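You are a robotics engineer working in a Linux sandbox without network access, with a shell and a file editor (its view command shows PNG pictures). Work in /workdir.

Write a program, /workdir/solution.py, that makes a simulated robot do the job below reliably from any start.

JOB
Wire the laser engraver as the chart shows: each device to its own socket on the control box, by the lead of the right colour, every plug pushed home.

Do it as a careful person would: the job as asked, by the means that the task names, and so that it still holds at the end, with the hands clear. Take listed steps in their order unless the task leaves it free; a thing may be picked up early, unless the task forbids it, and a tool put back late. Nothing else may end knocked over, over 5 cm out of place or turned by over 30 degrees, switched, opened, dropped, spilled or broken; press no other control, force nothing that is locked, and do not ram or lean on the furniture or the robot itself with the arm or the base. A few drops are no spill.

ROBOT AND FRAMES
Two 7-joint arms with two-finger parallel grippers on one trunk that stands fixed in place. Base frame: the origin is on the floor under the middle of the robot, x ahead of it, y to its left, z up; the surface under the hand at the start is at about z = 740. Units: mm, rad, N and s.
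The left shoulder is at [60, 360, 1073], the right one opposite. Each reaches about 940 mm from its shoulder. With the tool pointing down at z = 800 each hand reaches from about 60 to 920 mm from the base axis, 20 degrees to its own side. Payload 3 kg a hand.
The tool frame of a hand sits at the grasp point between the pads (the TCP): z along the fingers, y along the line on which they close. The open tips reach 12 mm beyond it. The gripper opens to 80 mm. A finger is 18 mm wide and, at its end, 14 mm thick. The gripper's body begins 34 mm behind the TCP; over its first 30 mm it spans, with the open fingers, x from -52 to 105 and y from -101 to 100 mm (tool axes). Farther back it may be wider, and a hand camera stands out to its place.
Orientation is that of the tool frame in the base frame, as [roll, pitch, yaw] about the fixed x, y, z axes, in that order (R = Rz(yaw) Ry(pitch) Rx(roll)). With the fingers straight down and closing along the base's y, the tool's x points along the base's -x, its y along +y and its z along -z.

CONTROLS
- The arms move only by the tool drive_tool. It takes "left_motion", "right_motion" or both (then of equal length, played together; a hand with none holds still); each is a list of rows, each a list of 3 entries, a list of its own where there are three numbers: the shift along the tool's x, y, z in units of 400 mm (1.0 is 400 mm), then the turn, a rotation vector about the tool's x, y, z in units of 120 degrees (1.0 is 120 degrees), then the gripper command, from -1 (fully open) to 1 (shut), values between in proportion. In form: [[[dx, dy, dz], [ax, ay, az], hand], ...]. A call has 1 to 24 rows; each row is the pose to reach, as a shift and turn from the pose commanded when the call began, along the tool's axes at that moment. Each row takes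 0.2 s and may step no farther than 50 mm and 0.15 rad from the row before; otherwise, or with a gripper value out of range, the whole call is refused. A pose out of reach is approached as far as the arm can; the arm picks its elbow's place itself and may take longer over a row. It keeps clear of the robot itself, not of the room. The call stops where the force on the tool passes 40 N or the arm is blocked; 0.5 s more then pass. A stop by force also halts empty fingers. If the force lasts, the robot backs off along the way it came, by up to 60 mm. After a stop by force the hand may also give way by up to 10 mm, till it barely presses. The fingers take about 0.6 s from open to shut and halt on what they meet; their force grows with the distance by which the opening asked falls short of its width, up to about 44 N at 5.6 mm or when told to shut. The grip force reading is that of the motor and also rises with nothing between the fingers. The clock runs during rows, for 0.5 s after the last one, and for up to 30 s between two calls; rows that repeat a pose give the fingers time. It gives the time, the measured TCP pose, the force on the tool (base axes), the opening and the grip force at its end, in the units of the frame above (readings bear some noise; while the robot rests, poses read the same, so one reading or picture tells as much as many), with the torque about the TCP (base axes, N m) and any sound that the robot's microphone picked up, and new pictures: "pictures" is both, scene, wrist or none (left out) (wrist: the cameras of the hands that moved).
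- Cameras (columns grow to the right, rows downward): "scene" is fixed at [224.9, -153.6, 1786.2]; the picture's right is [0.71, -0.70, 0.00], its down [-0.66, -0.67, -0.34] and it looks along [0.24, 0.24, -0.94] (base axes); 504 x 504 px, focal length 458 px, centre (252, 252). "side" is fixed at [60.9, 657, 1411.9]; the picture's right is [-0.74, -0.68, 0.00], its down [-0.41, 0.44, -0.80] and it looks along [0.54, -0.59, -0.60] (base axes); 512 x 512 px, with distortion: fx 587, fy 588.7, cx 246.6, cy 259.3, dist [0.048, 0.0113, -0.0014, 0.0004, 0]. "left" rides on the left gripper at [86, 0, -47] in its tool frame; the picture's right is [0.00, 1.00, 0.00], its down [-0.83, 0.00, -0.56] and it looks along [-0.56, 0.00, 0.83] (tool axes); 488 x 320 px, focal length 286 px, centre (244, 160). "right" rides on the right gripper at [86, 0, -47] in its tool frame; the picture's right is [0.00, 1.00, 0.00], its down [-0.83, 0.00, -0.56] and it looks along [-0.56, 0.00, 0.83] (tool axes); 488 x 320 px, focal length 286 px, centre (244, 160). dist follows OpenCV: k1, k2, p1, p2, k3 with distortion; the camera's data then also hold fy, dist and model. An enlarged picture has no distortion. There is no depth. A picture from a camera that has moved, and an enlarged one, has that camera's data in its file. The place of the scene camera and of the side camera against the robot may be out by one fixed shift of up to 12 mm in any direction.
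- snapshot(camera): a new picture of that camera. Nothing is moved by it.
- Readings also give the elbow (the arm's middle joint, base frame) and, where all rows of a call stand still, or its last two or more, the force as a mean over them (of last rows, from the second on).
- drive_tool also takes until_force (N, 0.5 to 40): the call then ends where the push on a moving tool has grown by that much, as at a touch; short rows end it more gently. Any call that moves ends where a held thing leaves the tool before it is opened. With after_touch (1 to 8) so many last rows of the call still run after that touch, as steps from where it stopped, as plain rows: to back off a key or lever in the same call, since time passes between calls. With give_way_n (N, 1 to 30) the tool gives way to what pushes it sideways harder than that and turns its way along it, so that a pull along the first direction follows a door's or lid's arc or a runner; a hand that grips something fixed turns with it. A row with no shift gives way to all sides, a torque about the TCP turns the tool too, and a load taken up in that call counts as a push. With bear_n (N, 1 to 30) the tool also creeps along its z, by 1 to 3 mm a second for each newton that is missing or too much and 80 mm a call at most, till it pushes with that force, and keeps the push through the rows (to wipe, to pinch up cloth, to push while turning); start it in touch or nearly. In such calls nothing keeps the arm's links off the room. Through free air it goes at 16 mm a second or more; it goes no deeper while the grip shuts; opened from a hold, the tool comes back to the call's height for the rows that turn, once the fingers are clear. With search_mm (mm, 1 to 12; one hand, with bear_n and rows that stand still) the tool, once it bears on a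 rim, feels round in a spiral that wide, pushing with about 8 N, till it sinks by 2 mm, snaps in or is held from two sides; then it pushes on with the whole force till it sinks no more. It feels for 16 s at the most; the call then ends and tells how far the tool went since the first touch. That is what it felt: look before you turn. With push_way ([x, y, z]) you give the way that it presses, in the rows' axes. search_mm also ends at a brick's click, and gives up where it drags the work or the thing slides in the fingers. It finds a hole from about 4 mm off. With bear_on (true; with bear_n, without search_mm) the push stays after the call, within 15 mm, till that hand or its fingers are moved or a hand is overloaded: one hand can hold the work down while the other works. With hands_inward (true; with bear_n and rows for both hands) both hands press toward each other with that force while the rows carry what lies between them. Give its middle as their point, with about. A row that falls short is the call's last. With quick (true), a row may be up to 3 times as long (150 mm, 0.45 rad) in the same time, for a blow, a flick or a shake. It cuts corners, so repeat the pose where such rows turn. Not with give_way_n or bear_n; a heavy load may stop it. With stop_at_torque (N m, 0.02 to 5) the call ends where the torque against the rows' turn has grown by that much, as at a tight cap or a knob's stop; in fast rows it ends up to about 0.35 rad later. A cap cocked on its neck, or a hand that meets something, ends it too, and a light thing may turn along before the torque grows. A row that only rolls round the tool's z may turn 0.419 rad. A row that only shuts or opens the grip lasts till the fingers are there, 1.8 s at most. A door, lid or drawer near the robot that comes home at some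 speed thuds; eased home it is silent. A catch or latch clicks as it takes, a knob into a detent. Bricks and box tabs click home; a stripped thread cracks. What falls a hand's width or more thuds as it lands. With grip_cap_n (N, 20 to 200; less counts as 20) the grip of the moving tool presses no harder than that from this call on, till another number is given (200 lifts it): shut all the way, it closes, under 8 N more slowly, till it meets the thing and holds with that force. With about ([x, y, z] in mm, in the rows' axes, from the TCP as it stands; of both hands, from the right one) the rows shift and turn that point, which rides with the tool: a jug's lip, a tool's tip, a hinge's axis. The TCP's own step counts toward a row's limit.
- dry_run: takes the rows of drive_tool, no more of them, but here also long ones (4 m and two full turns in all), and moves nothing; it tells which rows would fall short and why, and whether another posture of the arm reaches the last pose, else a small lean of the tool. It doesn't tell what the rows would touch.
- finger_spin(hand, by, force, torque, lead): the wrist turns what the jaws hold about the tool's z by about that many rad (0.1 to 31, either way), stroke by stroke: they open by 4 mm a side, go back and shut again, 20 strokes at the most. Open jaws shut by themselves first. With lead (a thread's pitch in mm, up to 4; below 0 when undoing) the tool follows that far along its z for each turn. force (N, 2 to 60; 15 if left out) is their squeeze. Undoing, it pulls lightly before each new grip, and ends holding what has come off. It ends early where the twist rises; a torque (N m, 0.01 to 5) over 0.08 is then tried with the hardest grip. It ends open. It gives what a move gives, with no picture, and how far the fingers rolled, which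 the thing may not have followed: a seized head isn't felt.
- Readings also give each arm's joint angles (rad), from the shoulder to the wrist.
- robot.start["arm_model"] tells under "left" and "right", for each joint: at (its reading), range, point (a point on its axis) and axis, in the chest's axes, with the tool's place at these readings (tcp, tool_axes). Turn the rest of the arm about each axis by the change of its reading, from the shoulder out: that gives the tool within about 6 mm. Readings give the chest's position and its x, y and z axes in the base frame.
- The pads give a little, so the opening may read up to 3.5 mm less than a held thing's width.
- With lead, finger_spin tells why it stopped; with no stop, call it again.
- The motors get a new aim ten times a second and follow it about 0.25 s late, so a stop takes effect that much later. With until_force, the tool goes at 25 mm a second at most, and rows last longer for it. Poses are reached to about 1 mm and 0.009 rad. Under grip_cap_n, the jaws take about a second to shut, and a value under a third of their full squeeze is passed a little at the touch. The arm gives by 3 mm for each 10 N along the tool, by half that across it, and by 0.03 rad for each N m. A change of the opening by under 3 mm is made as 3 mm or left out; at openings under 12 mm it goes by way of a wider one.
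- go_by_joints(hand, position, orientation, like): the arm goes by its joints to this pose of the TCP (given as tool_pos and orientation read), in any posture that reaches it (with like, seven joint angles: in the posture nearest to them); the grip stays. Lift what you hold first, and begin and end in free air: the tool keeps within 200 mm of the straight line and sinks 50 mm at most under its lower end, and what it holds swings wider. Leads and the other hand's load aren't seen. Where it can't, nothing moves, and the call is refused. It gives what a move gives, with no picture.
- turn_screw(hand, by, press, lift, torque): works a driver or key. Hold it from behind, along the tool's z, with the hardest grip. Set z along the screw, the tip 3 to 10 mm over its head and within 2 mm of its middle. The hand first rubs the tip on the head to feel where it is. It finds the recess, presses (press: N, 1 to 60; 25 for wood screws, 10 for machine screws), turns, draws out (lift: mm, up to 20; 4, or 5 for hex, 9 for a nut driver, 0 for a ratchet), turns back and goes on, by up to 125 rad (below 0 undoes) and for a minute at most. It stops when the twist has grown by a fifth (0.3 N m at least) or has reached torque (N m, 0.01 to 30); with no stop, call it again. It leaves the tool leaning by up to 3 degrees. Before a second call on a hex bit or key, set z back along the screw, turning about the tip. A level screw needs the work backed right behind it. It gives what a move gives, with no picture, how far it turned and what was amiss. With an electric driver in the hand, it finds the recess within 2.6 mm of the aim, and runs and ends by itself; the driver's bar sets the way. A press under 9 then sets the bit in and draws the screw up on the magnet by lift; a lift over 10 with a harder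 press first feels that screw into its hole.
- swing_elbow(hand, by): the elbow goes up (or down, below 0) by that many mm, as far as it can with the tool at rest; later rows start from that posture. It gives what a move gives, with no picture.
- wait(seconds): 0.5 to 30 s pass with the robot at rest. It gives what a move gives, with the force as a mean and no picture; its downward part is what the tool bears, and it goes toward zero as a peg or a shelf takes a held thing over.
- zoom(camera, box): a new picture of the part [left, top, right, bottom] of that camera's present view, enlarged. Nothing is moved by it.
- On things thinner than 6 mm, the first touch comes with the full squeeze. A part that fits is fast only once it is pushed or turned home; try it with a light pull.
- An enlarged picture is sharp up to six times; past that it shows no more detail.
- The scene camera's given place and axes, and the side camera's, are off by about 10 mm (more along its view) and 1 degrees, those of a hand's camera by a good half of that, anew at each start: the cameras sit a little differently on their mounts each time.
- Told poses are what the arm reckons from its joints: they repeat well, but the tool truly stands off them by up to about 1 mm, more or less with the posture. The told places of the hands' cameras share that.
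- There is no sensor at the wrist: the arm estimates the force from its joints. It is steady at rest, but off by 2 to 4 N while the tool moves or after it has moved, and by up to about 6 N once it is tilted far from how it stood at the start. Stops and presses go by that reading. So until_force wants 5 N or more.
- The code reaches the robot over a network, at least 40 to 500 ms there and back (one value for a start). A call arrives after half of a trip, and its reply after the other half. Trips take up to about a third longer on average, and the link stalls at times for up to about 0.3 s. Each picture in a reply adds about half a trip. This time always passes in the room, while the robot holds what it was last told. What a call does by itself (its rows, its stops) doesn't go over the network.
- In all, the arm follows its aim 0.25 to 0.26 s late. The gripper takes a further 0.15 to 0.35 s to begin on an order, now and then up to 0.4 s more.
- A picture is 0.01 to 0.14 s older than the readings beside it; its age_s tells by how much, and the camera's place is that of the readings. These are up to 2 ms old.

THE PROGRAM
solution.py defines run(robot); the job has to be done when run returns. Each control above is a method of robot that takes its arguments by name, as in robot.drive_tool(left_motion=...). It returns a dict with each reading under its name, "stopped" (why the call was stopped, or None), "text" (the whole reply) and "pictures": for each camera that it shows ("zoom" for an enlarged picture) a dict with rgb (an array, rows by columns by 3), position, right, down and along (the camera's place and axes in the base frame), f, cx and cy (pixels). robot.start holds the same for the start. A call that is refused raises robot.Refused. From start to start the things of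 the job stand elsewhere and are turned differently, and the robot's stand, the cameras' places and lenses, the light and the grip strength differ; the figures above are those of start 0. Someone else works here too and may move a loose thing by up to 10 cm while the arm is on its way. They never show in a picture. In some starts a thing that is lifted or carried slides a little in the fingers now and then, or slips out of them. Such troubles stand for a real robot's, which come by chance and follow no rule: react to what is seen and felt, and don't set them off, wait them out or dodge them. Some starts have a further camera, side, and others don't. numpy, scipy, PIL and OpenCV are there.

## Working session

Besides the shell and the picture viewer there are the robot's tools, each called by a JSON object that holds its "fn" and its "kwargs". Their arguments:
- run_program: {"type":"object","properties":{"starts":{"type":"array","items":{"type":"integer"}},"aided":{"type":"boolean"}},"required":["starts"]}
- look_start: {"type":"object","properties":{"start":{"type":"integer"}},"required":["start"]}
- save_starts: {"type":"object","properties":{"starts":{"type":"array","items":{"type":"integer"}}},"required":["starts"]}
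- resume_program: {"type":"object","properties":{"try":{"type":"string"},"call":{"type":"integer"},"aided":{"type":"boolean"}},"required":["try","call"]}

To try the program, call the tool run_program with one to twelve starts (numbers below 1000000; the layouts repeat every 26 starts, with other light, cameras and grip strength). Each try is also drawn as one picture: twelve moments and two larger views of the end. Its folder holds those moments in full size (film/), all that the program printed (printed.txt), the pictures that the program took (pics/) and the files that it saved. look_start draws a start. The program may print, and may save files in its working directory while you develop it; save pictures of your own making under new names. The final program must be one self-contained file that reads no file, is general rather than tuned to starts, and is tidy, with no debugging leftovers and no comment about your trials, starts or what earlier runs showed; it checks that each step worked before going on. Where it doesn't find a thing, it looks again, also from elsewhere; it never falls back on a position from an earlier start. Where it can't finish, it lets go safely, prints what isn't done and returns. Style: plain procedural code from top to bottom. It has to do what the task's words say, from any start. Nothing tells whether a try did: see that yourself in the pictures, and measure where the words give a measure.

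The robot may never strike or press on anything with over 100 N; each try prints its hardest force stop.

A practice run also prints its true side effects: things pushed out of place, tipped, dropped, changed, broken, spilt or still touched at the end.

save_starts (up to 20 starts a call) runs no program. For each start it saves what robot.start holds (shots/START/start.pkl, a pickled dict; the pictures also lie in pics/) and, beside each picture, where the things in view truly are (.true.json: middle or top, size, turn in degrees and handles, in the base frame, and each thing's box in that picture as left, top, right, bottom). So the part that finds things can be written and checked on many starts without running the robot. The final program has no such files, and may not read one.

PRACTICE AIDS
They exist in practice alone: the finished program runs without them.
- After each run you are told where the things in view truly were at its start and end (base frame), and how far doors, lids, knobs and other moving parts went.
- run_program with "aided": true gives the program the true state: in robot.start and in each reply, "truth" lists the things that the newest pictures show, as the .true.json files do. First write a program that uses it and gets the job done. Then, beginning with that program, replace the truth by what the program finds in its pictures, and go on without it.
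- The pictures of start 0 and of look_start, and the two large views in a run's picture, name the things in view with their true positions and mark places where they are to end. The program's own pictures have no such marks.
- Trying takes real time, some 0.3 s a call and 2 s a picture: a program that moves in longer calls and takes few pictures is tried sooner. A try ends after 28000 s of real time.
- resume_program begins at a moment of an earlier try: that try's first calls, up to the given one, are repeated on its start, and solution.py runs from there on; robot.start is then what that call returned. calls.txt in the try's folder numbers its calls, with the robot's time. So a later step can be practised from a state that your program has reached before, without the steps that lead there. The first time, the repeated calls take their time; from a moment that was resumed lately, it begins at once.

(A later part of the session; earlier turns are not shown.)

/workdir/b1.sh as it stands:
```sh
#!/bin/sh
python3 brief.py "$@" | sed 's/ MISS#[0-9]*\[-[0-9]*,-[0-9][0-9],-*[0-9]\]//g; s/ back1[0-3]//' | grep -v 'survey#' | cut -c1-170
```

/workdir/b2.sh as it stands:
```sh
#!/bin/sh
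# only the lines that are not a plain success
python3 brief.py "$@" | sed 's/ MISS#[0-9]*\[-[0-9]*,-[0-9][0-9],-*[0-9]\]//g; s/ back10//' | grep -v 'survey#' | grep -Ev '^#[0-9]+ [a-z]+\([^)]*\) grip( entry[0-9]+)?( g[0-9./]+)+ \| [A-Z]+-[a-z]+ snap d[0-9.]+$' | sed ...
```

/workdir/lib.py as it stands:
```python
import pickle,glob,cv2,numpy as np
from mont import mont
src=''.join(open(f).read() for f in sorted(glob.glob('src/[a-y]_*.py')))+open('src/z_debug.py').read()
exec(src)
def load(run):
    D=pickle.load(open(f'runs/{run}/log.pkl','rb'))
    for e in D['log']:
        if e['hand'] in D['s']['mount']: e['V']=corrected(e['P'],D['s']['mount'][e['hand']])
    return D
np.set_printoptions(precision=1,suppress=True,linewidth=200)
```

{"fn": "run_program", "kwargs": {"starts": [153,104,125,112,110,129,105,126,106,108,111,114], "aided": true}}

```text
start 153: the program ran to its end; ended at 1060 s after 479 calls; force stops 0; side effects: none; picture: runs/046_start153/film.png
truly, at the start (base frame, mm): blue lead middle [581.0, 123.0, 743.0]; blue plug middle [567.0, 24.0, 747.0], turned 78.0 degrees; blue plug middle [529.0, 42.0, 747.0], turned -148.0 degrees; green lead middle [378.0, 232.0, 743.0]; green plug middle [374.0, 113.0, 747.0], turned -85.0 degrees; green plug middle [325.0, 108.0, 747.0], turned 106.0 degrees; red lead middle [450.0, 187.0, 742.0]; red plug middle [463.0, 29.0, 747.0], turned 93.0 degrees; red plug middle [420.0, 31.0, 747.0], turned -88.0 degrees; yellow lead middle [348.0, -258.0, 742.0]; yellow plug middle [372.0, -87.0, 747.0], turned -129.0 degrees; yellow plug middle [330.0, -86.0, 747.0], turned -122.0 degrees; white lead middle [437.0, -223.0, 742.0]; white plug middle [453.0, -91.0, 747.0], turned -121.0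 degrees; white plug middle [412.0, -92.0, 747.0], turned -96.0 degrees; orange lead middle [611.0, -292.0, 743.0]
truly, at the end (base frame, mm): blue lead middle [508.0, 147.0, 761.0]; blue plug middle [601.0, 195.0, 780.0], turned 116.0 degrees; blue plug middle [601.0, 110.0, 780.0], turned 177.0 degrees; green lead middle [489.0, 186.0, 762.0]; green plug middle [601.0, 300.0, 780.0], turned -174.0 degrees; green plug middle [601.0, 70.0, 780.0], turned -90.0 degrees; red lead middle [486.0, 224.0, 772.0]; red plug middle [601.0, 405.0, 780.0], turned -136.0 degrees; red plug middle [601.0, 30.0, 780.0], turned 45.0 degrees; yellow lead middle [477.0, -228.0, 783.0]; yellow plug middle [601.0, -435.0, 830.0], turned 80.0 degrees; yellow plug middle [601.0, -10.0, 780.0], turned 108.0 degrees; white lead middle [493.0, -186.0, 773.0]; white plug middle [601.0, -305.0, 830.0], turned -60.0 degrees; white plug middle [601.0, -50.0, 780.0], turned -75.0 degrees; orange lead middle [508.0, -134.0, 761.0]
All twelve plugs are home.

start 104: the program ran to its end; ended at 1033 s after 478 calls; force stops 0; side effects: none; picture: runs/046_start104/film.png
truly, at the start (base frame, mm): blue lead middle [513.0, 109.0, 743.0]; blue plug middle [552.0, 19.0, 747.0], turned -91.0 degrees; blue plug middle [511.0, 11.0, 747.0], turned -83.0 degrees; green lead middle [304.0, 216.0, 742.0]; green plug middle [352.0, 97.0, 747.0], turned -147.0 degrees; green plug middle [310.0, 88.0, 747.0], turned -166.0 degrees; red lead middle [380.0, 190.0, 742.0]; red plug middle [427.0, 36.0, 747.0], turned -93.0 degrees; red plug middle [386.0, 29.0, 747.0], turned -133.0 degrees; yellow lead middle [388.0, -283.0, 742.0]; yellow plug middle [367.0, -111.0, 747.0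], turned -115.0 degrees; yellow plug middle [326.0, -121.0, 747.0], turned -107.0 degrees; white lead middle [440.0, -218.0, 742.0]; white plug middle [448.0, -85.0, 747.0], turned -118.0 degrees; white plug middle [406.0, -89.0, 747.0], turned -92.0 degrees; orange lead middle [528.0, -277.0, 743.0]
truly, at the end (base frame, mm): blue lead middle [508.0, 151.0, 761.0]; blue plug middle [601.0, 195.0, 780.0], turned 168.0 degrees; blue plug middle [601.0, 110.0, 780.0], turned 141.0 degrees; green lead middle [489.0, 185.0, 763.0]; green plug middle [601.0, 300.0, 780.0], turned -119.0 degrees; green plug middle [601.0, 70.0, 780.0], turned -113.0 degrees; red lead middle [482.0, 221.0, 767.0]; red plug middle [601.0, 405.0, 780.0], turned 129.0 degrees; red plug middle [601.0, 30.0, 780.0], turned 69.0 degrees; yellow lead middle [476.0, -227.0, 782.0]; yellow plug middle [601.0, -435.0, 830.0], turned 35.0 degrees; yellow plug middle [601.0, -10.0, 780.0], turned 104.0 degrees; white lead middle [491.0, -185.0, 779.0]; white plug middle [601.0, -305.0, 830.0], turned -77.0 degrees; white plug middle [601.0, -50.0, 780.0], turned -90.0 degrees; orange lead middle [508.0, -134.0, 761.0]
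All twelve plugs are home.

start 125: the program ran to its end; ended at 1196 s after 481 calls; force stops 0; side effects: none; picture: runs/046_start125/film.png
truly, at the start (base frame, mm): blue lead middle [675.0, 263.0, 743.0]; blue plug middle [649.0, 167.0, 747.0], turned 59.0 degrees; blue plug middle [612.0, 187.0, 747.0], turned 147.0 degrees; green lead middle [453.0, 275.0, 743.0]; green plug middle [468.0, 148.0, 747.0], turned -128.0 degrees; green plug middle [426.0, 150.0, 747.0], turned -129.0 degrees; red lead middle [527.0, 236.0, 742.0]; red plug middle [570.0, 82.0, 747.0], turned -95.0 degrees; red plug middle [528.0, 76.0, 747.0], turned -133.0 degrees; yellow lead middle [408.0, -201.0, 742.0]; yellow plug middle [470.0, -39.0, 747.0], turned -34.0 degrees; yellow plug middle [429.0, -29.0, 747.0], turned -29.0 degrees; white lead middle [541.0, -138.0, 742.0]; white plug middle [557.0, -6.0, 747.0], turned -121.0 degrees; white plug middle [515.0, -8.0, 747.0], turned -95.0 degrees; orange lead middle [611.0, -220.0, 743.0]
truly, at the end (base frame, mm): blue lead middle [608.0, 199.0, 761.0]; blue plug middle [701.0, 245.0, 780.0], turned -107.0 degrees; blue plug middle [700.0, 159.0, 780.0], turned -141.0 degrees; green lead middle [589.0, 236.0, 763.0]; green plug middle [701.0, 350.0, 780.0], turned 115.0 degrees; green plug middle [701.0, 120.0, 780.0], turned -144.0 degrees; red lead middle [582.0, 271.0, 767.0]; red plug middle [701.0, 455.0, 780.0], turned 94.0 degrees; red plug middle [701.0, 80.0, 780.0], turned -14.0 degrees; yellow lead middle [578.0, -176.0, 769.0]; yellow plug middle [701.0, -385.0, 830.0], turned -28.0 degrees; yellow plug middle [701.0, 40.0, 780.0], turned -55.0 degrees; white lead middle [592.0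, -133.0, 774.0]; white plug middle [701.0, -255.0, 830.0], turned 31.0 degrees; white plug middle [701.0, 0.0, 780.0], turned -74.0 degrees; orange lead middle [608.0, -83.0, 761.0]
All twelve plugs are home.

start 112: the program ran to its end; ended at 2424 s after 1196 calls; force stops 1, the hardest at 40 N; side effects: none; picture: runs/046_start112/film.png
truly, at the start (base frame, mm): blue lead middle [601.0, 258.0, 743.0]; blue plug middle [671.0, 189.0, 747.0], turned -77.0 degrees; blue plug middle [635.0, 166.0, 747.0], turned -55.0 degrees; green lead middle [490.0, 301.0, 744.0]; green plug middle [458.0, 177.0, 747.0], turned -40.0 degrees; green plug middle [419.0, 194.0, 747.0], turned 129.0 degrees; red lead middle [519.0, 348.0, 743.0]; red plug middle [540.0, 190.0, 747.0], turned 89.0 degrees; red plug middle [509.0, 191.0, 747.0], turned -98.0 degrees; yellow lead middle [463.0, -69.0, 742.0]; yellow plug middle [469.0, 103.0, 747.0], turned -123.0 degrees; yellow plug middle [427.0, 100.0, 747.0], turned -116.0 degrees; white lead middle [567.0, -75.0, 742.0]; white plug middle [550.0, 57.0, 747.0], turned -107.0 degrees; white plug middle [510.0, 46.0, 747.0], turned -81.0 degrees; orange lead middle [687.0, -176.0, 743.0]
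truly, at the end (base frame, mm): blue lead middle [608.0, 253.0, 760.0]; blue plug middle [701.0, 295.0, 779.0], turned 139.0 degrees; blue plug middle [701.0, 210.0, 780.0], turned -164.0 degrees; green lead middle [645.0, 313.0, 776.0]; green plug middle [701.0, 400.0, 780.0], turned 143.0 degrees; green plug middle [701.0, 170.0, 780.0], turned -103.0 degrees; red lead middle [621.0, 318.0, 768.0]; red plug middle [701.0, 130.0, 780.0], turned -168.0 degrees; red plug middle [701.0, 505.0, 780.0], turned 125.0 degrees; yellow lead middle [577.0, -127.0, 782.0]; yellow plug middle [701.0, -335.0, 830.0], turned 17.0 degrees; yellow plug middle [701.0, 90.0, 780.0], turned 115.0 degrees; white lead middle [595.0, -87.0, 785.0]; white plug middle [701.0, -205.0, 830.0], turned 38.0 degrees; white plug middle [701.0, 50.0, 780.0], turned 133.0 degrees; orange lead middle [608.0, -34.0, 761.0]
All twelve plugs are home.

start 110: the program ran to its end; ended at 1135 s after 462 calls; force stops 0; side effects: none; picture: runs/046_start110/film.png
truly, at the start (base frame, mm): blue lead middle [632.0, 199.0, 743.0]; blue plug middle [622.0, 100.0, 747.0], turned 80.0 degrees; blue plug middle [584.0, 116.0, 747.0], turned -152.0 degrees; green lead middle [369.0, 253.0, 745.0]; green plug middle [407.0, 133.0, 747.0], turned -79.0 degrees; green plug middle [365.0, 124.0, 747.0], turned -81.0 degrees; red lead middle [376.0, 224.0, 742.0]; red plug middle [493.0, 115.0, 747.0], turned -145.0 degrees; red plug middle [460.0, 89.0, 747.0], turned 158.0 degrees; yellow lead middle [483.0, -284.0, 742.0]; yellow plug middle [420.0, -123.0, 747.0], turned -128.0 degrees; yellow plug middle [383.0, -143.0, 747.0], turned 56.0 degrees; white lead middle [429.0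, -142.0, 747.0]; white plug middle [489.0, -26.0, 747.0], turned -109.0 degrees; white plug middle [450.0, -12.0, 747.0], turned 36.0 degrees; orange lead middle [549.0, -205.0, 743.0]
truly, at the end (base frame, mm): blue lead middle [558.0, 196.0, 761.0]; blue plug middle [651.0, 245.0, 780.0], turned -27.0 degrees; blue plug middle [651.0, 160.0, 780.0], turned -96.0 degrees; green lead middle [540.0, 236.0, 760.0]; green plug middle [651.0, 350.0, 780.0], turned -141.0 degrees; green plug middle [651.0, 120.0, 780.0], turned -83.0 degrees; red lead middle [529.0, 267.0, 756.0]; red plug middle [651.0, 455.0, 780.0], turned 146.0 degrees; red plug middle [651.0, 80.0, 780.0], turned -119.0 degrees; yellow lead middle [527.0, -177.0, 784.0]; yellow plug middle [651.0, -385.0, 830.0], turned 80.0 degrees; yellow plug middle [651.0, 40.0, 780.0], turned 138.0 degrees; white lead middle [541.0, -133.0, 774.0]; white plug middle [651.0, -255.0, 830.0], turned 48.0 degrees; white plug middle [651.0, 0.0, 780.0], turned 75.0 degrees; orange lead middle [558.0, -84.0, 761.0]
All twelve plugs are home.

start 129: the program ran to its end; ended at 1237 s after 510 calls; force stops 0; side effects: none; picture: runs/046_start129/film.png
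truly, at the start (base frame, mm): blue lead middle [716.0, 324.0, 743.0]; blue plug middle [676.0, 234.0, 747.0], turned -132.0 degrees; blue plug middle [642.0, 259.0, 747.0], turned 0.0 degrees; green lead middle [536.0, 360.0, 743.0]; green plug middle [522.0, 233.0, 747.0], turned -147.0 degrees; green plug middle [482.0, 244.0, 747.0], turned -155.0 degrees; red lead middle [607.0, 252.0, 745.0]; red plug middle [635.0, 96.0, 747.0], turned 80.0 degrees; red plug middle [593.0, 94.0, 747.0], turned -76.0 degrees; yellow lead middle [533.0, -79.0, 742.0]; yellow plug middle [555.0, 95.0, 747.0], turned 117.0 degrees; yellow plug middle [516.0, 81.0, 747.0], turned -107.0 degrees; white lead middle [586.0, -193.0, 742.0]; white plug middle [620.0, -65.0, 747.0], turned -129.0 degrees; white plug middle [578.0, -61.0, 747.0], turned -104.0 degrees; orange lead middle [679.0, -134.0, 743.0]
truly, at the end (base frame, mm): blue lead middle [664.0, 278.0, 772.0]; blue plug middle [751.0, 295.0, 780.0], turned -151.0 degrees; blue plug middle [751.0, 210.0, 780.0], turned -102.0 degrees; green lead middle [640.0, 286.0, 758.0]; green plug middle [751.0, 400.0, 780.0], turned -178.0 degrees; green plug middle [751.0, 170.0, 780.0], turned -80.0 degrees; red lead middle [679.0, 308.0, 758.0]; red plug middle [751.0, 505.0, 780.0], turned -90.0 degrees; red plug middle [751.0, 130.0, 780.0], turned 85.0 degrees; yellow lead middle [630.0, -125.0, 783.0]; yellow plug middle [751.0, -335.0, 830.0], turned 14.0 degrees; yellow plug middle [751.0, 90.0, 780.0], turned 129.0 degrees; white lead middle [643.0, -83.0, 774.0]; white plug middle [751.0, -205.0, 830.0], turned -80.0 degrees; white plug middle [751.0, 50.0, 780.0], turned -99.0 degrees; orange lead middle [658.0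, -34.0, 761.0]
All twelve plugs are home.

start 105: the program ran to its end; ended at 1530 s after 612 calls; force stops 1, the hardest at 40 N; side effects: none; picture: runs/046_start105/film.png
truly, at the start (base frame, mm): blue lead middle [624.0, 313.0, 743.0]; blue plug middle [680.0, 233.0, 747.0], turned -68.0 degrees; blue plug middle [642.0, 216.0, 747.0], turned 117.0 degrees; green lead middle [471.0, 318.0, 743.0]; green plug middle [513.0, 197.0, 747.0], turned -117.0 degrees; green plug middle [471.0, 191.0, 747.0], turned -117.0 degrees; red lead middle [664.0, 288.0, 744.0]; red plug middle [688.0, 132.0, 747.0], turned -87.0 degrees; red plug middle [646.0, 133.0, 747.0], turned -91.0 degrees; yellow lead middle [494.0, -74.0, 742.0]; yellow plug middle [512.0, 97.0, 747.0], turned -127.0 degrees; yellow plug middle [470.0, 97.0, 747.0], turned -120.0 degrees; white lead middle [634.0, -1.0, 747.0]; white plug middle [599.0, 125.0, 747.0], turned 137.0 degrees; white plug middle [561.0, 109.0, 747.0], turned -67.0 degrees; orange lead middle [604.0, -72.0, 743.0]
truly, at the end (base frame, mm): blue lead middle [658.0, 252.0, 761.0]; blue plug middle [751.0, 295.0, 780.0], turned -128.0 degrees; blue plug middle [751.0, 210.0, 780.0], turned -105.0 degrees; green lead middle [640.0, 287.0, 760.0]; green plug middle [751.0, 400.0, 780.0], turned 91.0 degrees; green plug middle [751.0, 170.0, 780.0], turned -115.0 degrees; red lead middle [625.0, 317.0, 754.0]; red plug middle [751.0, 505.0, 780.0], turned 178.0 degrees; red plug middle [751.0, 130.0, 781.0], turned -30.0 degrees; yellow lead middle [626.0, -127.0, 775.0]; yellow plug middle [751.0, -335.0, 830.0], turned -34.0 degrees; yellow plug middle [750.0, 90.0, 780.0], turned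 -91.0 degrees; white lead middle [688.0, -86.0, 775.0]; white plug middle [751.0, -205.0, 830.0], turned -82.0 degrees; white plug middle [750.0, 50.0, 781.0], turned 28.0 degrees; orange lead middle [664.0, -58.0, 777.0]
All twelve plugs are home.

start 126: the program ran to its end; ended at 1189 s after 516 calls; force stops 0; side effects: none; picture: runs/046_start126/film.png
truly, at the start (base frame, mm): blue lead middle [725.0, 219.0, 743.0]; blue plug middle [699.0, 123.0, 747.0], turned 68.0 degrees; blue plug middle [663.0, 145.0, 747.0], turned -172.0 degrees; green lead middle [522.0, 129.0, 743.0]; green plug middle [524.0, 1.0, 747.0], turned -115.0 degrees; green plug middle [482.0, 8.0, 747.0], turned -130.0 degrees; red lead middle [546.0, 301.0, 742.0]; red plug middle [609.0, 154.0, 747.0], turned -83.0 degrees; red plug middle [570.0, 142.0, 747.0], turned -50.0 degrees; yellow lead middle [532.0, -124.0, 745.0]; yellow plug middle [626.0, 16.0, 747.0], turned -120.0 degrees; yellow plug middle [591.0, 39.0, 747.0], turned 68.0 degrees; white lead middle [610.0, -181.0, 742.0]; white plug middle [586.0, -49.0, 747.0], turned -167.0 degrees; white plug middle [548.0, -66.0, 747.0], turned 164.0 degrees; orange lead middle [728.0, -241.0, 743.0]
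truly, at the end (base frame, mm): blue lead middle [658.0, 147.0, 761.0]; blue plug middle [751.0, 195.0, 780.0], turned -122.0 degrees; blue plug middle [751.0, 110.0, 780.0], turned -108.0 degrees; green lead middle [640.0, 186.0, 759.0]; green plug middle [751.0, 300.0, 780.0], turned -90.0 degrees; green plug middle [751.0, 70.0, 780.0], turned -105.0 degrees; red lead middle [629.0, 217.0, 756.0]; red plug middle [751.0, 405.0, 780.0], turned -138.0 degrees; red plug middle [751.0, 30.0, 780.0], turned -114.0 degrees; yellow lead middle [632.0, -237.0, 771.0]; yellow plug middle [751.0, -435.0, 830.0], turned 33.0 degrees; yellow plug middle [751.0, -10.0, 780.0], turned -90.0 degrees; white lead middle [652.0, -181.0, 773.0]; white plug middle [751.0, -305.0, 830.0], turned 23.0 degrees; white plug middle [751.0, -50.0, 780.0], turned -68.0 degrees; orange lead middle [658.0, -134.0, 761.0]
All twelve plugs are home.

start 106: the program ran to its end; ended at 1207 s after 510 calls; force stops 0; side effects: none; picture: runs/046_start106/film.png
truly, at the start (base frame, mm): blue lead middle [658.0, 284.0, 743.0]; blue plug middle [628.0, 191.0, 747.0], turned -132.0 degrees; blue plug middle [591.0, 212.0, 747.0], turned -124.0 degrees; green lead middle [500.0, 194.0, 743.0]; green plug middle [459.0, 72.0, 747.0], turned -147.0 degrees; green plug middle [422.0, 92.0, 747.0], turned -153.0 degrees; red lead middle [560.0, 292.0, 743.0]; red plug middle [554.0, 129.0, 747.0], turned 105.0 degrees; red plug middle [517.0, 148.0, 747.0], turned -85.0 degrees; yellow lead middle [491.0, -222.0, 743.0]; yellow plug middle [459.0, -53.0, 747.0], turned -72.0 degrees; yellow plug middle [419.0, -65.0, 747.0], turned -129.0 degrees; white lead middle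 [509.0, -68.0, 743.0]; white plug middle [580.0, 44.0, 747.0], turned -30.0 degrees; white plug middle [541.0, 61.0, 747.0], turned -22.0 degrees; orange lead middle [677.0, -219.0, 743.0]
truly, at the end (base frame, mm): blue lead middle [608.0, 201.0, 761.0]; blue plug middle [701.0, 245.0, 780.0], turned -124.0 degrees; blue plug middle [701.0, 160.0, 780.0], turned -102.0 degrees; green lead middle [594.0, 242.0, 772.0]; green plug middle [701.0, 350.0, 780.0], turned 162.0 degrees; green plug middle [701.0, 120.0, 780.0], turned 111.0 degrees; red lead middle [592.0, 268.0, 773.0]; red plug middle [701.0, 455.0, 780.0], turned -106.0 degrees; red plug middle [701.0, 80.0, 780.0], turned 76.0 degrees; yellow lead middle [598.0, -170.0, 776.0]; yellow plug middle [701.0, -385.0, 830.0], turned 84.0 degrees; yellow plug middle [700.0, 40.0, 781.0], turned -137.0 degrees; white lead middle [595.0, -137.0, 770.0]; white plug middle [701.0, -255.0, 830.0], turned 29.0 degrees; white plug middle [701.0, 0.0, 780.0], turned 50.0 degrees; orange lead middle [608.0, -84.0, 760.0]
All twelve plugs are home.

start 108: the program ran to its end; ended at 1206 s after 501 calls; force stops 0; side effects: none; picture: runs/046_start108/film.png
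truly, at the start (base frame, mm): blue lead middle [556.0, 210.0, 743.0]; blue plug middle [589.0, 117.0, 747.0], turned -94.0 degrees; blue plug middle [548.0, 112.0, 747.0], turned -87.0 degrees; green lead middle [359.0, 258.0, 742.0]; green plug middle [421.0, 146.0, 747.0], turned -144.0 degrees; green plug middle [382.0, 132.0, 747.0], turned -154.0 degrees; red lead middle [490.0, 369.0, 742.0]; red plug middle [516.0, 211.0, 747.0], turned -101.0 degrees; red plug middle [473.0, 210.0, 747.0], turned -139.0 degrees; yellow lead middle [348.0, -217.0, 741.0]; yellow plug middle [411.0, -56.0, 747.0], turned -20.0 degrees; yellow plug middle [370.0, -46.0, 747.0], turned -9.0 degrees; white lead middle [428.0, -112.0, 742.0]; white plug middle [487.0, 5.0, 747.0], turned 123.0 degrees; white plug middle [448.0, 21.0, 747.0], turned 88.0 degrees; orange lead middle [574.0, -58.0, 743.0]
truly, at the end (base frame, mm): blue lead middle [558.0, 251.0, 761.0]; blue plug middle [651.0, 295.0, 780.0], turned 120.0 degrees; blue plug middle [651.0, 210.0, 780.0], turned -112.0 degrees; green lead middle [540.0, 288.0, 766.0]; green plug middle [651.0, 400.0, 780.0], turned 102.0 degrees; green plug middle [651.0, 170.0, 780.0], turned -90.0 degrees; red lead middle [532.0, 322.0, 768.0]; red plug middle [651.0, 505.0, 780.0], turned -140.0 degrees; red plug middle [651.0, 130.0, 780.0], turned -11.0 degrees; yellow lead middle [528.0, -125.0, 769.0]; yellow plug middle [651.0, -335.0, 830.0], turned -32.0 degrees; yellow plug middle [651.0, 90.0, 780.0], turned -78.0 degrees; white lead middle [543.0, -85.0, 774.0]; white plug middle [651.0, -205.0, 830.0], turned -30.0 degrees; white plug middle [651.0, 50.0, 780.0], turned -62.0 degrees; orange lead middle [558.0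, -34.0, 761.0]
All twelve plugs are home.

start 111: the program ran to its end; ended at 1193 s after 468 calls; force stops 0; side effects: none; picture: runs/046_start111/film.png
truly, at the start (base frame, mm): blue lead middle [700.0, 221.0, 743.0]; blue plug middle [671.0, 127.0, 747.0], turned -132.0 degrees; blue plug middle [635.0, 148.0, 747.0], turned -124.0 degrees; green lead middle [552.0, 295.0, 745.0]; green plug middle [524.0, 178.0, 747.0], turned -118.0 degrees; green plug middle [466.0, 189.0, 747.0], turned -27.0 degrees; red lead middle [563.0, 187.0, 743.0]; red plug middle [611.0, 32.0, 747.0], turned 24.0 degrees; red plug middle [568.0, 27.0, 747.0], turned 23.0 degrees; yellow lead middle [448.0, -199.0, 742.0]; yellow plug middle [501.0, -34.0, 747.0], turned -19.0 degrees; yellow plug middle [459.0, -27.0, 747.0], turned -5.0 degrees; white lead middle [596.0, -230.0, 742.0]; white plug middle [604.0, -97.0, 747.0], turned -118.0 degrees; white plug middle [562.0, -101.0, 747.0], turned -92.0 degrees; orange lead middle [667.0, -149.0, 743.0]
truly, at the end (base frame, mm): blue lead middle [658.0, 151.0, 760.0]; blue plug middle [751.0, 195.0, 780.0], turned -110.0 degrees; blue plug middle [751.0, 110.0, 780.0], turned -114.0 degrees; green lead middle [642.0, 190.0, 770.0]; green plug middle [751.0, 300.0, 780.0], turned -122.0 degrees; green plug middle [751.0, 70.0, 780.0], turned 84.0 degrees; red lead middle [637.0, 219.0, 756.0]; red plug middle [751.0, 405.0, 780.0], turned -124.0 degrees; red plug middle [751.0, 30.0, 780.0], turned -98.0 degrees; yellow lead middle [628.0, -226.0, 770.0]; yellow plug middle [751.0, -435.0, 830.0], turned 31.0 degrees; yellow plug middle [750.0, -10.0, 781.0], turned -133.0 degrees; white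 lead middle [642.0, -182.0, 774.0]; white plug middle [751.0, -305.0, 830.0], turned -70.0 degrees; white plug middle [750.0, -50.0, 781.0], turned -154.0 degrees; orange lead middle [658.0, -134.0, 761.0]
All twelve plugs are home.

start 114: the program ran to its end; ended at 1448 s after 685 calls; force stops 0; side effects: none; picture: runs/046_start114/film.png
truly, at the start (base frame, mm): blue lead middle [731.0, 199.0, 743.0]; blue plug middle [726.0, 100.0, 747.0], turned 96.0 degrees; blue plug middle [686.0, 113.0, 747.0], turned -171.0 degrees; green lead middle [467.0, 314.0, 743.0]; green plug middle [504.0, 192.0, 747.0], turned -119.0 degrees; green plug middle [462.0, 186.0, 747.0], turned -119.0 degrees; red lead middle [651.0, 199.0, 742.0]; red plug middle [609.0, 44.0, 747.0], turned -126.0 degrees; red plug middle [570.0, 61.0, 747.0], turned -164.0 degrees; yellow lead middle [527.0, -160.0, 742.0]; yellow plug middle [515.0, 12.0, 747.0], turned -133.0 degrees; yellow plug middle [474.0, 4.0, 747.0], turned -131.0 degrees; white lead middle [598.0, -196.0, 743.0]; white plug middle [590.0, -63.0, 747.0], turned 3.0 degrees; white plug middle [549.0, -72.0, 747.0], turned 11.0 degrees; orange lead middle [648.0, -203.0, 744.0]
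truly, at the end (base frame, mm): blue lead middle [658.0, 201.0, 760.0]; blue plug middle [751.0, 245.0, 780.0], turned -179.0 degrees; blue plug middle [751.0, 160.0, 780.0], turned -179.0 degrees; green lead middle [640.0, 236.0, 760.0]; green plug middle [751.0, 350.0, 780.0], turned 176.0 degrees; green plug middle [751.0, 120.0, 780.0], turned -115.0 degrees; red lead middle [660.0, 269.0, 760.0]; red plug middle [751.0, 455.0, 780.0], turned 177.0 degrees; red plug middle [751.0, 80.0, 780.0], turned 90.0 degrees; yellow lead middle [627.0, -177.0, 783.0]; yellow plug middle [751.0, -385.0, 830.0], turned 55.0 degrees; yellow plug middle [751.0, 40.0, 780.0], turned 124.0 degrees; white lead middle [676.0, -135.0, 778.0]; white plug middle [751.0, -255.0, 830.0], turned 4.0 degrees; white plug middle [751.0, 0.0, 780.0], turned 112.0 degrees; orange lead middle [715.0, -126.0, 777.0]
All twelve plugs are home.
```

```bash
cd /workdir && cp -r src src_046 && sh b1.sh 046_start112 046_start114 046_start105; sh b2.sh 046_start153 046_start104 046_start125 046_start110 046_start129 046_start126 046_start106 046_start108 046_start111
```

```text
== 046_start112
#64 blue(82,58,-60d,0.71) grip askew-14 g12.9/11.1 | AIR-box None d3.8 [13.7 -1.7 2.4] push:None | AIR-box None d4.4 [13.8 -2.9 4.6] push:None put[-38,-14]g12.9
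#100 blue(87,166,10d,0.71) grip g12.9/10.4 | AIR-dev None d4.0 [14.5 -0.8 2.4] push:snap
#126 blue(109,56,-60d,0.71) grip g13.3/6.2F g12.5/13.1F g12.5/13.1F g12.9/9.7F | AIR-box snap d7.7
#178 red(181,88,-180d,0.46) pinch UNTWIST True [-1.52, 0.286, 1.696, 2.487
#204 red(181,89,0d,0.40) pinch
#229 red(181,89,0d,0.35) pinch
#254 red(180,76,0d,0.37) drag
#279 red(180,75,0d,0.33) pinch put[3,-35]g27.4
#310 red(177,53,0d,0.44) pinch put[-35,28]g27.4 UNTWIST True [-1.206, 0.211, 1.532, 2.46
#344 red(211,68,0d,0.53) pinch put[6,-42]g27.0
#375 red(204,39,0d,0.45) pinch put[41,28]g27.4
#406 red(163,67,0d,0.26) drag
#449 red(163,53,0d,0.45) pinch put[0,-42]g27.4
#480 red(163,25,0d,0.39) pinch
#501 red(163,24,0d,0.38) pinch
#526 red(163,10,0d,0.41) drag
#551 red(163,24,10d,0.27) drag
#580 green(261,66,-110d,0.70) grip g12.9/10.6 | FAN-dev snap d6.4
#603 green(297,84,-110d,0.69) grip g12.9/10.9 | FAN-box snap d7.7
#631 orange(66,-197,100d,0.68) pinch put[-67,-21]g27.4
#648 orange(129,-216,110d,0.63) grip g12.9/10.0 | Y-box snap d6.4
#673 orange(58,-181,-30d,0.61) grip g12.9/11.1 | Y-dev snap d7.4
#696 white(161,-66,110d,0.79) grip g12.9/10.4 | LASER-dev snap d6.9
#719 white(226,-74,110d,0.62) grip g12.9/10.4 OFF[-32.7, -0.6, 2.5]t98 | LASER-box None d5.4 [14. 1.6 -4.6] push:None | LASER-box snap d9.7
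#746 yellow(245,-13,100d,0.68) grip entry45 g12.9/10.4 | X-dev snap d6.6
#771 yellow(306,-19,110d,0.67) grip g12.9/9.9 | X-box snap d7.3
#795 red(161,47,-120d,0.59) drag put[-22,21]g3.4
#826 red(118,169,90d,0.52,cov) drag
#849 red(119,146,80d,0.48,cov) grip
#888 red(118,173,-90d,0.41,cov) drag STOP#894[1,1,5]
#968 red(117,164,90d,0.43,cov) drag
#1029 red(177,49,-120d,0.39) grip g12.9/8.1 g12.9/10.7 | POWER-box snap d6.5
#1071 red(172,42,-140d,0.50) grip g13.3/5.9 g12.9/11.6 | POWER-dev snap d9.8
again POWER-box:13.3 UNTWIST True [-1.806, -0.702, 2.059, 1.9 FAN-box:13.3 AIR-box:13.7 AIR-dev:13.3 FAN-dev:13.3 POWER-dev:13.3 X-box:13.3 LASER-box:13.3 Y-box:13.3 Y-de
== 046_start114
#64 blue(78,53,-110d,0.72) pinch put[-56,28]g27.4
#81 blue(129,77,-120d,0.70) grip g13.2/11.4 | AIR-box snap d6.0
#106 blue(44,164,20d,0.62) grip g13.2/9.6 | AIR-dev snap d5.9
#129 red(155,-16,-110d,0.72) grip g13.2/11.3 | POWER-dev snap d7.3
#152 red(243,13,-100d,0.72) grip g13.2/11.7 | POWER-box snap d7.8
#175 green(260,131,-80d,0.67) grip g13.2/10.9 | FAN-dev snap d6.2
#198 green(298,120,-120d,0.67) grip g13.2/10.4 | FAN-box snap d6.3
#222 white(174,-122,100d,0.84) grip g13.2/11.1 | LASER-dev snap d7.1
#249 orange(88,-200,90d,0.69) pinch no pinch 0.80
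#264 orange(80,-203,70d,0.56) pinch no pinch 0.00
#291 orange(72,-203,70d,0.39) pinch
#312 orange(84,-245,60d,0.40,cov) pinch
#337 orange(59,-215,70d,0.39) pinch
#358 orange(80,-243,60d,0.28,cov) pinch
#383 orange(70,-203,90d,0.30) pinch put[-49,7]g28.3
#400 orange(114,-203,90d,0.70) grip g13.4/11.1 | Y-box None d0.2 [30.7 -0.1 0.8] put[-25,0]g13.2
#431 orange(149,-222,60d,0.65) grip g13.2/10.1F | Y-box snap d6.1 cord hover 104.93 -219.62 -54.81 197 cord descend 100.57 -213.70 -20.87 341 STOP#460[1,1,4]
#466 orange(51,-78,50d,0.74) drag STOP#470[0,0,4]
#476 orange(53,-72,60d,0.67) pinch put[-88,-105]g27.4
#493 orange(136,-177,90d,0.60) grip g13.4/7.5 g13.2/12.2 | Y-dev snap d10.6
#521 white(254,-124,150d,0.75) grip g13.2/10.6 | LASER-box snap d6.5
#544 yellow(242,-54,110d,0.69) grip g13.2/10.8 | X-dev snap d6.8
#567 yellow(309,-80,110d,0.69) grip g13.2/11.7 | X-box snap d7.8
again POWER-box:13.4 FAN-box:13.4 AIR-box:13.4 AIR-dev:13.4 FAN-dev:13.4 POWER-dev:13.4 X-box:13.4 LASER-box:13.4 Y-box:13.4 Y-dev:13.4 LASER-dev:13.2 X-dev:13.4
== 046_start105

#64 blue(123,105,-70d,0.70) grip g13.2/10.3 | AIR-box snap d7.2
#89 blue(78,172,30d,0.68) grip g13.2/10.3 | AIR-dev snap d6.0
#112 red(131,-16,-70d,0.63) pinch put[-79,-42]g27.4
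#129 red(74,20,-90d,0.73) pinch no pinch 14.90
#142 red(62,7,-70d,0.65) pinch put[-58,-14]g27.4
#159 red(117,-9,-70d,0.57) grip g13.2/11.0 | POWER-dev snap d7.4
#182 red(227,-11,-120d,0.62) drag put[-39,42]g3.0 STOP#192[0,0,7] put[9,-49]g3.0 STOP#196[0,1,7] put[65,-35]g3.0 STOP#200[1,0,7]
#207 red(160,-47,-120d,0.77) grip g13.2/10.8 | POWER-box snap d6.9
#230 green(251,86,-80d,0.71) grip g13.2/10.6 | FAN-dev snap d7.7
#253 green(289,75,-110d,0.69) grip g13.2/10.9 | FAN-box snap d6.7 MISS#278[-13,-1,0]
#281 orange(127,-90,60d,0.69) grip g13.2/10.8 | Y-box None d2.5 [30.9 -0.4 -1.1] put[-20,14]g13.2
#312 orange(117,-159,30d,0.73) grip g13.2/10.1 | Y-dev snap d7.3
#337 orange(133,-60,70d,0.71) grip g13.2/10.7F | Y-box snap d7.0
#360 white(164,-26,90d,0.81) grip g13.2/10.9 | LASER-dev None d3.1 [16.7 -0.7 -0.1] push:snap MISS#381[1,-14,0]
#384 white(229,-35,140d,0.75) grip MISS#388[-13,1,-2]
#391 white(229,-34,140d,0.69) grip g13.2/11.5 | LASER-box None d4.3 [16.7 0.3 1.7] push:None | LASER-box None d5.5 [17.8 0.9 1.2] push:None put[25,35]g13.2 MISS#422[-17,7
#425 white(200,-24,60d,0.78) grip g13.2/9.7F carry failed 13.20 [2.1, 1.7, -1.5] put[36,-14]g13.2
#446 white(178,-14,50d,0.72) grip g13.2/10.4 | LASER-box snap d6.8
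#469 yellow(254,-13,80d,0.70) grip g13.2/11.2 | X-dev snap d6.4
#494 yellow(299,-16,110d,0.67) grip g13.2/11.1 | X-box snap d7.9
again POWER-box:13.5 FAN-box:13.5 AIR-box:13.5 AIR-dev:13.5 FAN-dev:13.5 POWER-dev:13.5 X-box:13.5 LASER-box:13.5 Y-box:13.2 Y-dev:13.5 LASER-dev:13.2 X-dev:13.5
== 046_start153
#64 blue(87,31,-120d,0.70) pinch put[-33,28]g27.3
#198 green(290,98,-110d,0.68) grip g13.2/11.2 | FAN-box None d4.1 [16.4 1. 1.6] push:snap
#223 orange(49,-215,110d,0.59) pinch put[-70,-14]g27.3
#292 orange(70,-193,-40d,0.67) grip askew-14 g13.0/11.2 | Y-dev snap d7.0
again
== 046_start104
#89 blue(54,176,30d,0.64) grip askew7 g12.9/11.3 | AIR-dev snap d7.4
#232 orange(61,-193,60d,0.69) pinch put[-59,21]g27.4
#274 orange(65,-187,-40d,0.61) grip askew-7 g12.9/11.1 | Y-dev snap d6.3
#297 white(221,-102,110d,0.82) pinch put[30,21]g27.4
again
== 046_start125
#64 blue(102,130,-120d,0.68) pinch put[-25,14]g27.4
#106 blue(55,175,30d,0.66) grip askew7 g13.3/10.4 | AIR-dev snap d10.4
#152 red(212,22,-100d,0.70) grip g13.3/11.7 OFF[-32.6, -0.2, -3.2]t93 | POWER-box None d3.6 [14.6 -0.3 2.9] push:snap
#227 orange(64,-190,50d,0.73) grip askew21 g13.3/10.9 | Y-box snap d8.8
#252 orange(76,-197,-40d,0.59) grip askew-14 g12.9/11.0 | Y-dev snap d7.7
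#298 white(224,-73,110d,0.73) pinch put[33,14]g27.4
again
== 046_start110
#64 blue(79,57,-110d,0.71) pinch put[-40,14]g27.4
#198 green(283,77,-110d,0.68) grip g12.9/11.1 | FAN-box None d3.6 [14. 0.5 1.6] push:snap
#227 orange(81,-172,60d,0.71) grip askew14 g12.9/11.1 | Y-box snap d6.3
again
== 046_start129

#66 blue(122,146,-120d,0.52) grip g13.1/11.3 | AIR-box None d6.3 [19.2 0.5 0.3] push:None | AIR-box None d4.2 [16.7 1.4 1.] push:snap
#142 red(191,-39,-80d,0.63) pinch put[35,7]g27.4
#159 red(183,-49,-120d,0.71) pinch put[48,7]g27.4
#246 white(144,-174,90d,0.80) grip g13.1/11.1 | LASER-dev None d3.9 [15.8 1.4 1.4] push:None | LASER-dev None d2.7 [14.5 0.4 -0.3] push:snap MISS#271[1,-15,-2] MISS#275[-14,0,0]
#278 orange(56,-152,60d,0.72) pinch back13 put[-65,28]g27.4
#320 orange(69,-201,-40d,0.62) grip askew-7 g13.1/10.4 | Y-dev None d3.5 [16.8 -0.4 -0.1] push:snap
#369 yellow(212,15,110d,0.62) grip g13.1/11.6 | X-dev snap d5.9 MISS#389[0,-16,-2]
again
== 046_start126
#87 blue(102,133,-120d,0.68) pinch put[-18,14]g27.3
#129 blue(63,178,30d,0.64) grip askew7 g13.0/10.1 | AIR-dev snap d6.9
#256 orange(111,-186,130d,0.68) grip
#263 orange(110,-186,130d,0.60) pinch put[-30,-35]g27.3
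#305 orange(62,-186,-30d,0.67) grip askew-7 g13.0/10.9 | Y-dev snap d7.8
#328 yellow(140,5,60d,0.63) grip g13.0/11.2 | X-dev None d3.2 [15.4 -0.5 0.2] push:snap
again
== 046_start106
#64 blue(121,152,-120d,0.67) grip g12.9/10.9 | AIR-box None d3.6 [14.9 0.8 0.9] push:snap
#90 blue(48,169,30d,0.62) grip g12.9/11.7 | AIR-dev None d3.2 [13.4 -0.2 -1.9] push:None | AIR-dev snap d7.5
#214 orange(78,-190,100d,0.60) pinch put[-41,-7]g27.4
#256 orange(54,-177,-30d,0.67) grip askew-7 g12.9/11.7 | Y-dev snap d5.8
#279 white(135,-14,70d,0.76) grip g12.9/10.6 | LASER-dev None d5.7 [17.6 0.3 0.6] push:None | LASER-dev None d4.2 [15.8 0.6 1.8] push:None put[14,-28]g12.9
#313 white(119,-41,70d,0.70) grip g13.3/6.2F g12.9/8.5F | LASER-dev snap d7.3
#387 yellow(296,-125,110d,0.68) grip g12.9/11.1 | X-box None d6.1 [17.8 0.3 1.3] push:None | X-box None d3.4 [15.5 -1.2 0.7] push:snap
again
== 046_start108
#60 red(150,102,-90d,0.74) grip g13.2/11.0 | POWER-dev None d4.0 [14. -0.9 3.1] push:None | POWER-dev None d8.5 [18. -1.4 4.] push:snap
#117 blue(48,174,30d,0.63) grip askew7 g13.0/10.7 | AIR-dev snap d7.5
#237 orange(88,-70,80d,0.69) pinch put[-31,7]g27.4
#325 yellow(254,-168,80d,0.65) grip entry45 g13.2/11.3 | X-dev None d3.9 [14.1 -0.8 2.] push:None MISS#345[14,0,2] | X-dev None d0.4 [15. 0.2 -0.1] put[35,35]g13.0
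#360 yellow(218,-133,80d,0.70) grip g13.2/8.4F | X-dev snap d7.6
again
== 046_start111
#89 blue(54,175,30d,0.65) grip askew7 g13.3/10.8 | AIR-dev snap d8.8
#232 orange(78,-63,70d,0.70) pinch put[-42,14]g27.4
#297 white(202,-113,90d,0.81) grip g13.3/11.3 | LASER-box None d3.3 [14.5 -1.4 4.8] push:None | LASER-box None d5.4 [20.8 0.4 2.9] push:snap
again
```

View /workdir/runs/046_start112/film.png

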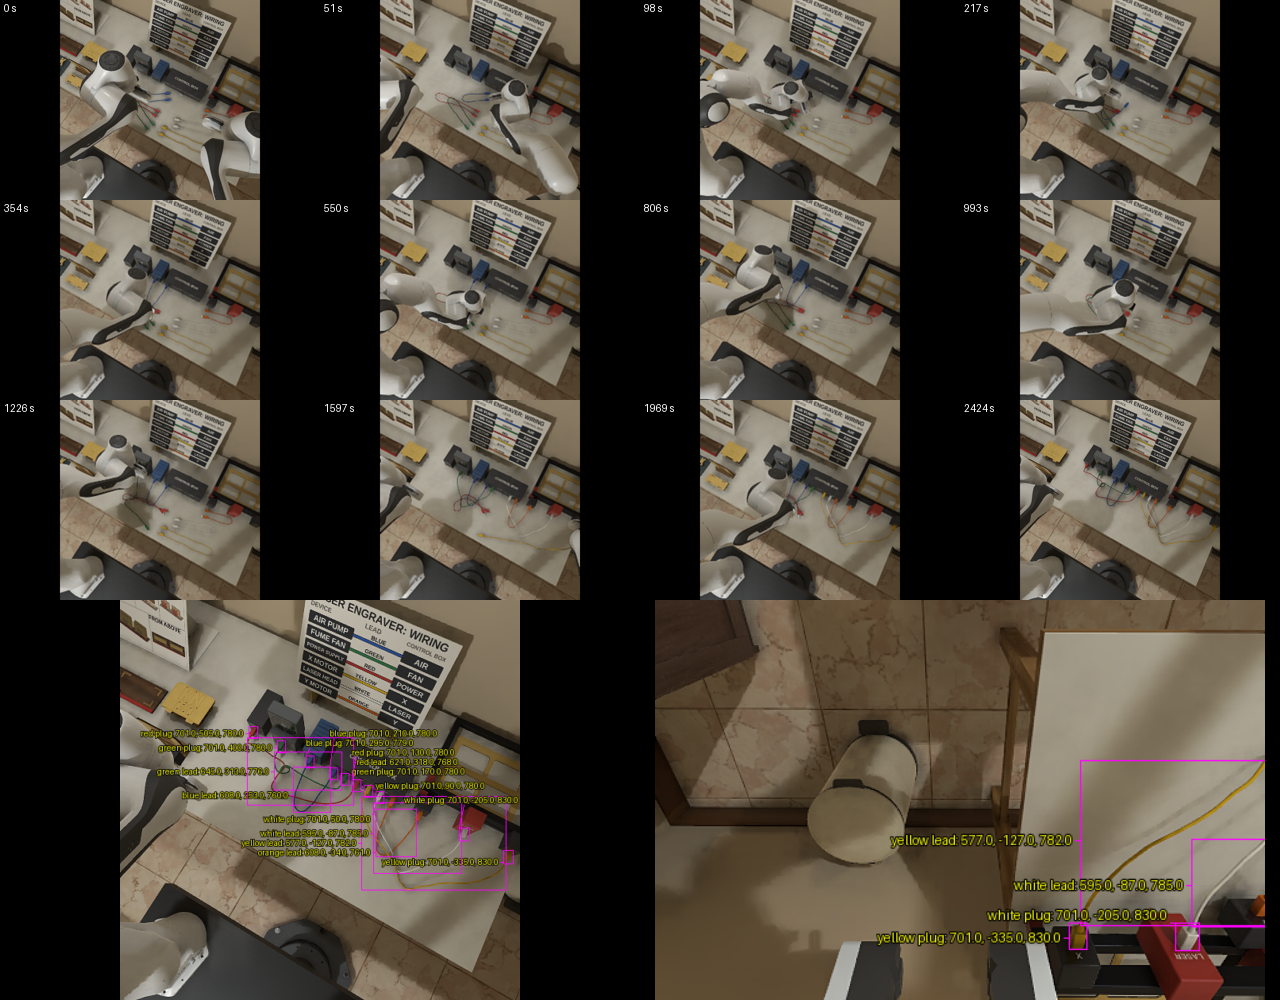

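```bash
cd /workdir && cat seq2.py; grep -n "survey" runs/046_start112/debug.txt | head -20 | cut -c1-200; python3 seq2.py 046_start112:64,178,180,312,346,408,795,1029
```

```text
import sys
from lib import *
ims=[];lab=[]
for a in sys.argv[1:]:
    run,ns=a.split(':'); D=load(run)
    for n in ns.split(','):
        e=min(D['log'],key=lambda e:abs(e['n']-int(n)))
        ims.append(e['P']['rgb'][...,::-1].copy()); lab.append(f"{run[4:]} {e['n']} {e['tag']}")
mont(ims[:16],'v/a.png',4 if len(ims)>6 else 3 if len(ims)>4 else 2,1.0 if len(ims)>6 else 1.3,lab)
19:[79 #60] survey left 2 red(176,82,-90d,0.76) blue(46,79,-60d,0.74) green(298,86,-110d,0.73) red(208,83,-100d,0.71) green(259,68,-110d,0.70) blue(81,57,-60d,0.70)
20:[85 #64] survey left 2 red(177,81,-90d,0.78) blue(46,80,-60d,0.73) blue(82,58,-60d,0.71) green(298,86,-110d,0.70) red(208,82,-100d,0.70) green(260,67,-110d,0.68)
37:[187 #100] survey left 2 blue(87,166,10d,0.71) blue(117,47,-40d,0.67)
48:[259 #126] survey left 2 blue(109,56,-60d,0.71)
64:[357 #178] survey left 9 green(297,85,-110d,0.72) green(259,67,-110d,0.72) red(180,74,0d,0.52) red(181,88,-180d,0.46)
70:[402 #204] survey left 9 red(180,75,0d,0.47) red(181,89,0d,0.40)
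75:[446 #229] survey left 9 red(179,74,0d,0.43) red(181,89,0d,0.35)
80:[492 #254] survey left 9 red(180,76,0d,0.37) red(188,125,90d,0.25,cov)
85:[538 #279] survey left 9 red(188,125,90d,0.34,cov) red(180,75,0d,0.33)
90:[610 #310] survey left 9 red(176,39,0d,0.52) red(177,53,0d,0.44)
97:[683 #344] survey left 9 red(211,68,0d,0.53) red(212,80,0d,0.40)
102:[756 #375] survey left 9 red(204,26,0d,0.53) red(204,39,0d,0.45)
107:[828 #406] survey left 9 red(163,54,0d,0.48) red(163,67,0d,0.26)
112:[875 #431] survey left 9 red(163,53,0d,0.43) red(163,66,-180d,0.23)
113:[914 #449] survey left 9 red(163,53,0d,0.45) red(164,66,-180d,0.22)
118:[985 #480] survey left 9 red(163,12,0d,0.52) red(163,25,0d,0.39)
121:[1032 #501] survey left 9 red(163,11,0d,0.47) red(163,24,0d,0.38)
126:[1076 #526] survey left 9 red(163,10,0d,0.41) red(162,22,-180d,0.33)
131:[1120 #551] survey left 9 red(162,10,0d,0.38) red(163,24,10d,0.27)
136:[1162 #576] survey left 9 red(162,10,0d,0.32) red(163,54,100d,0.28,cov)
```

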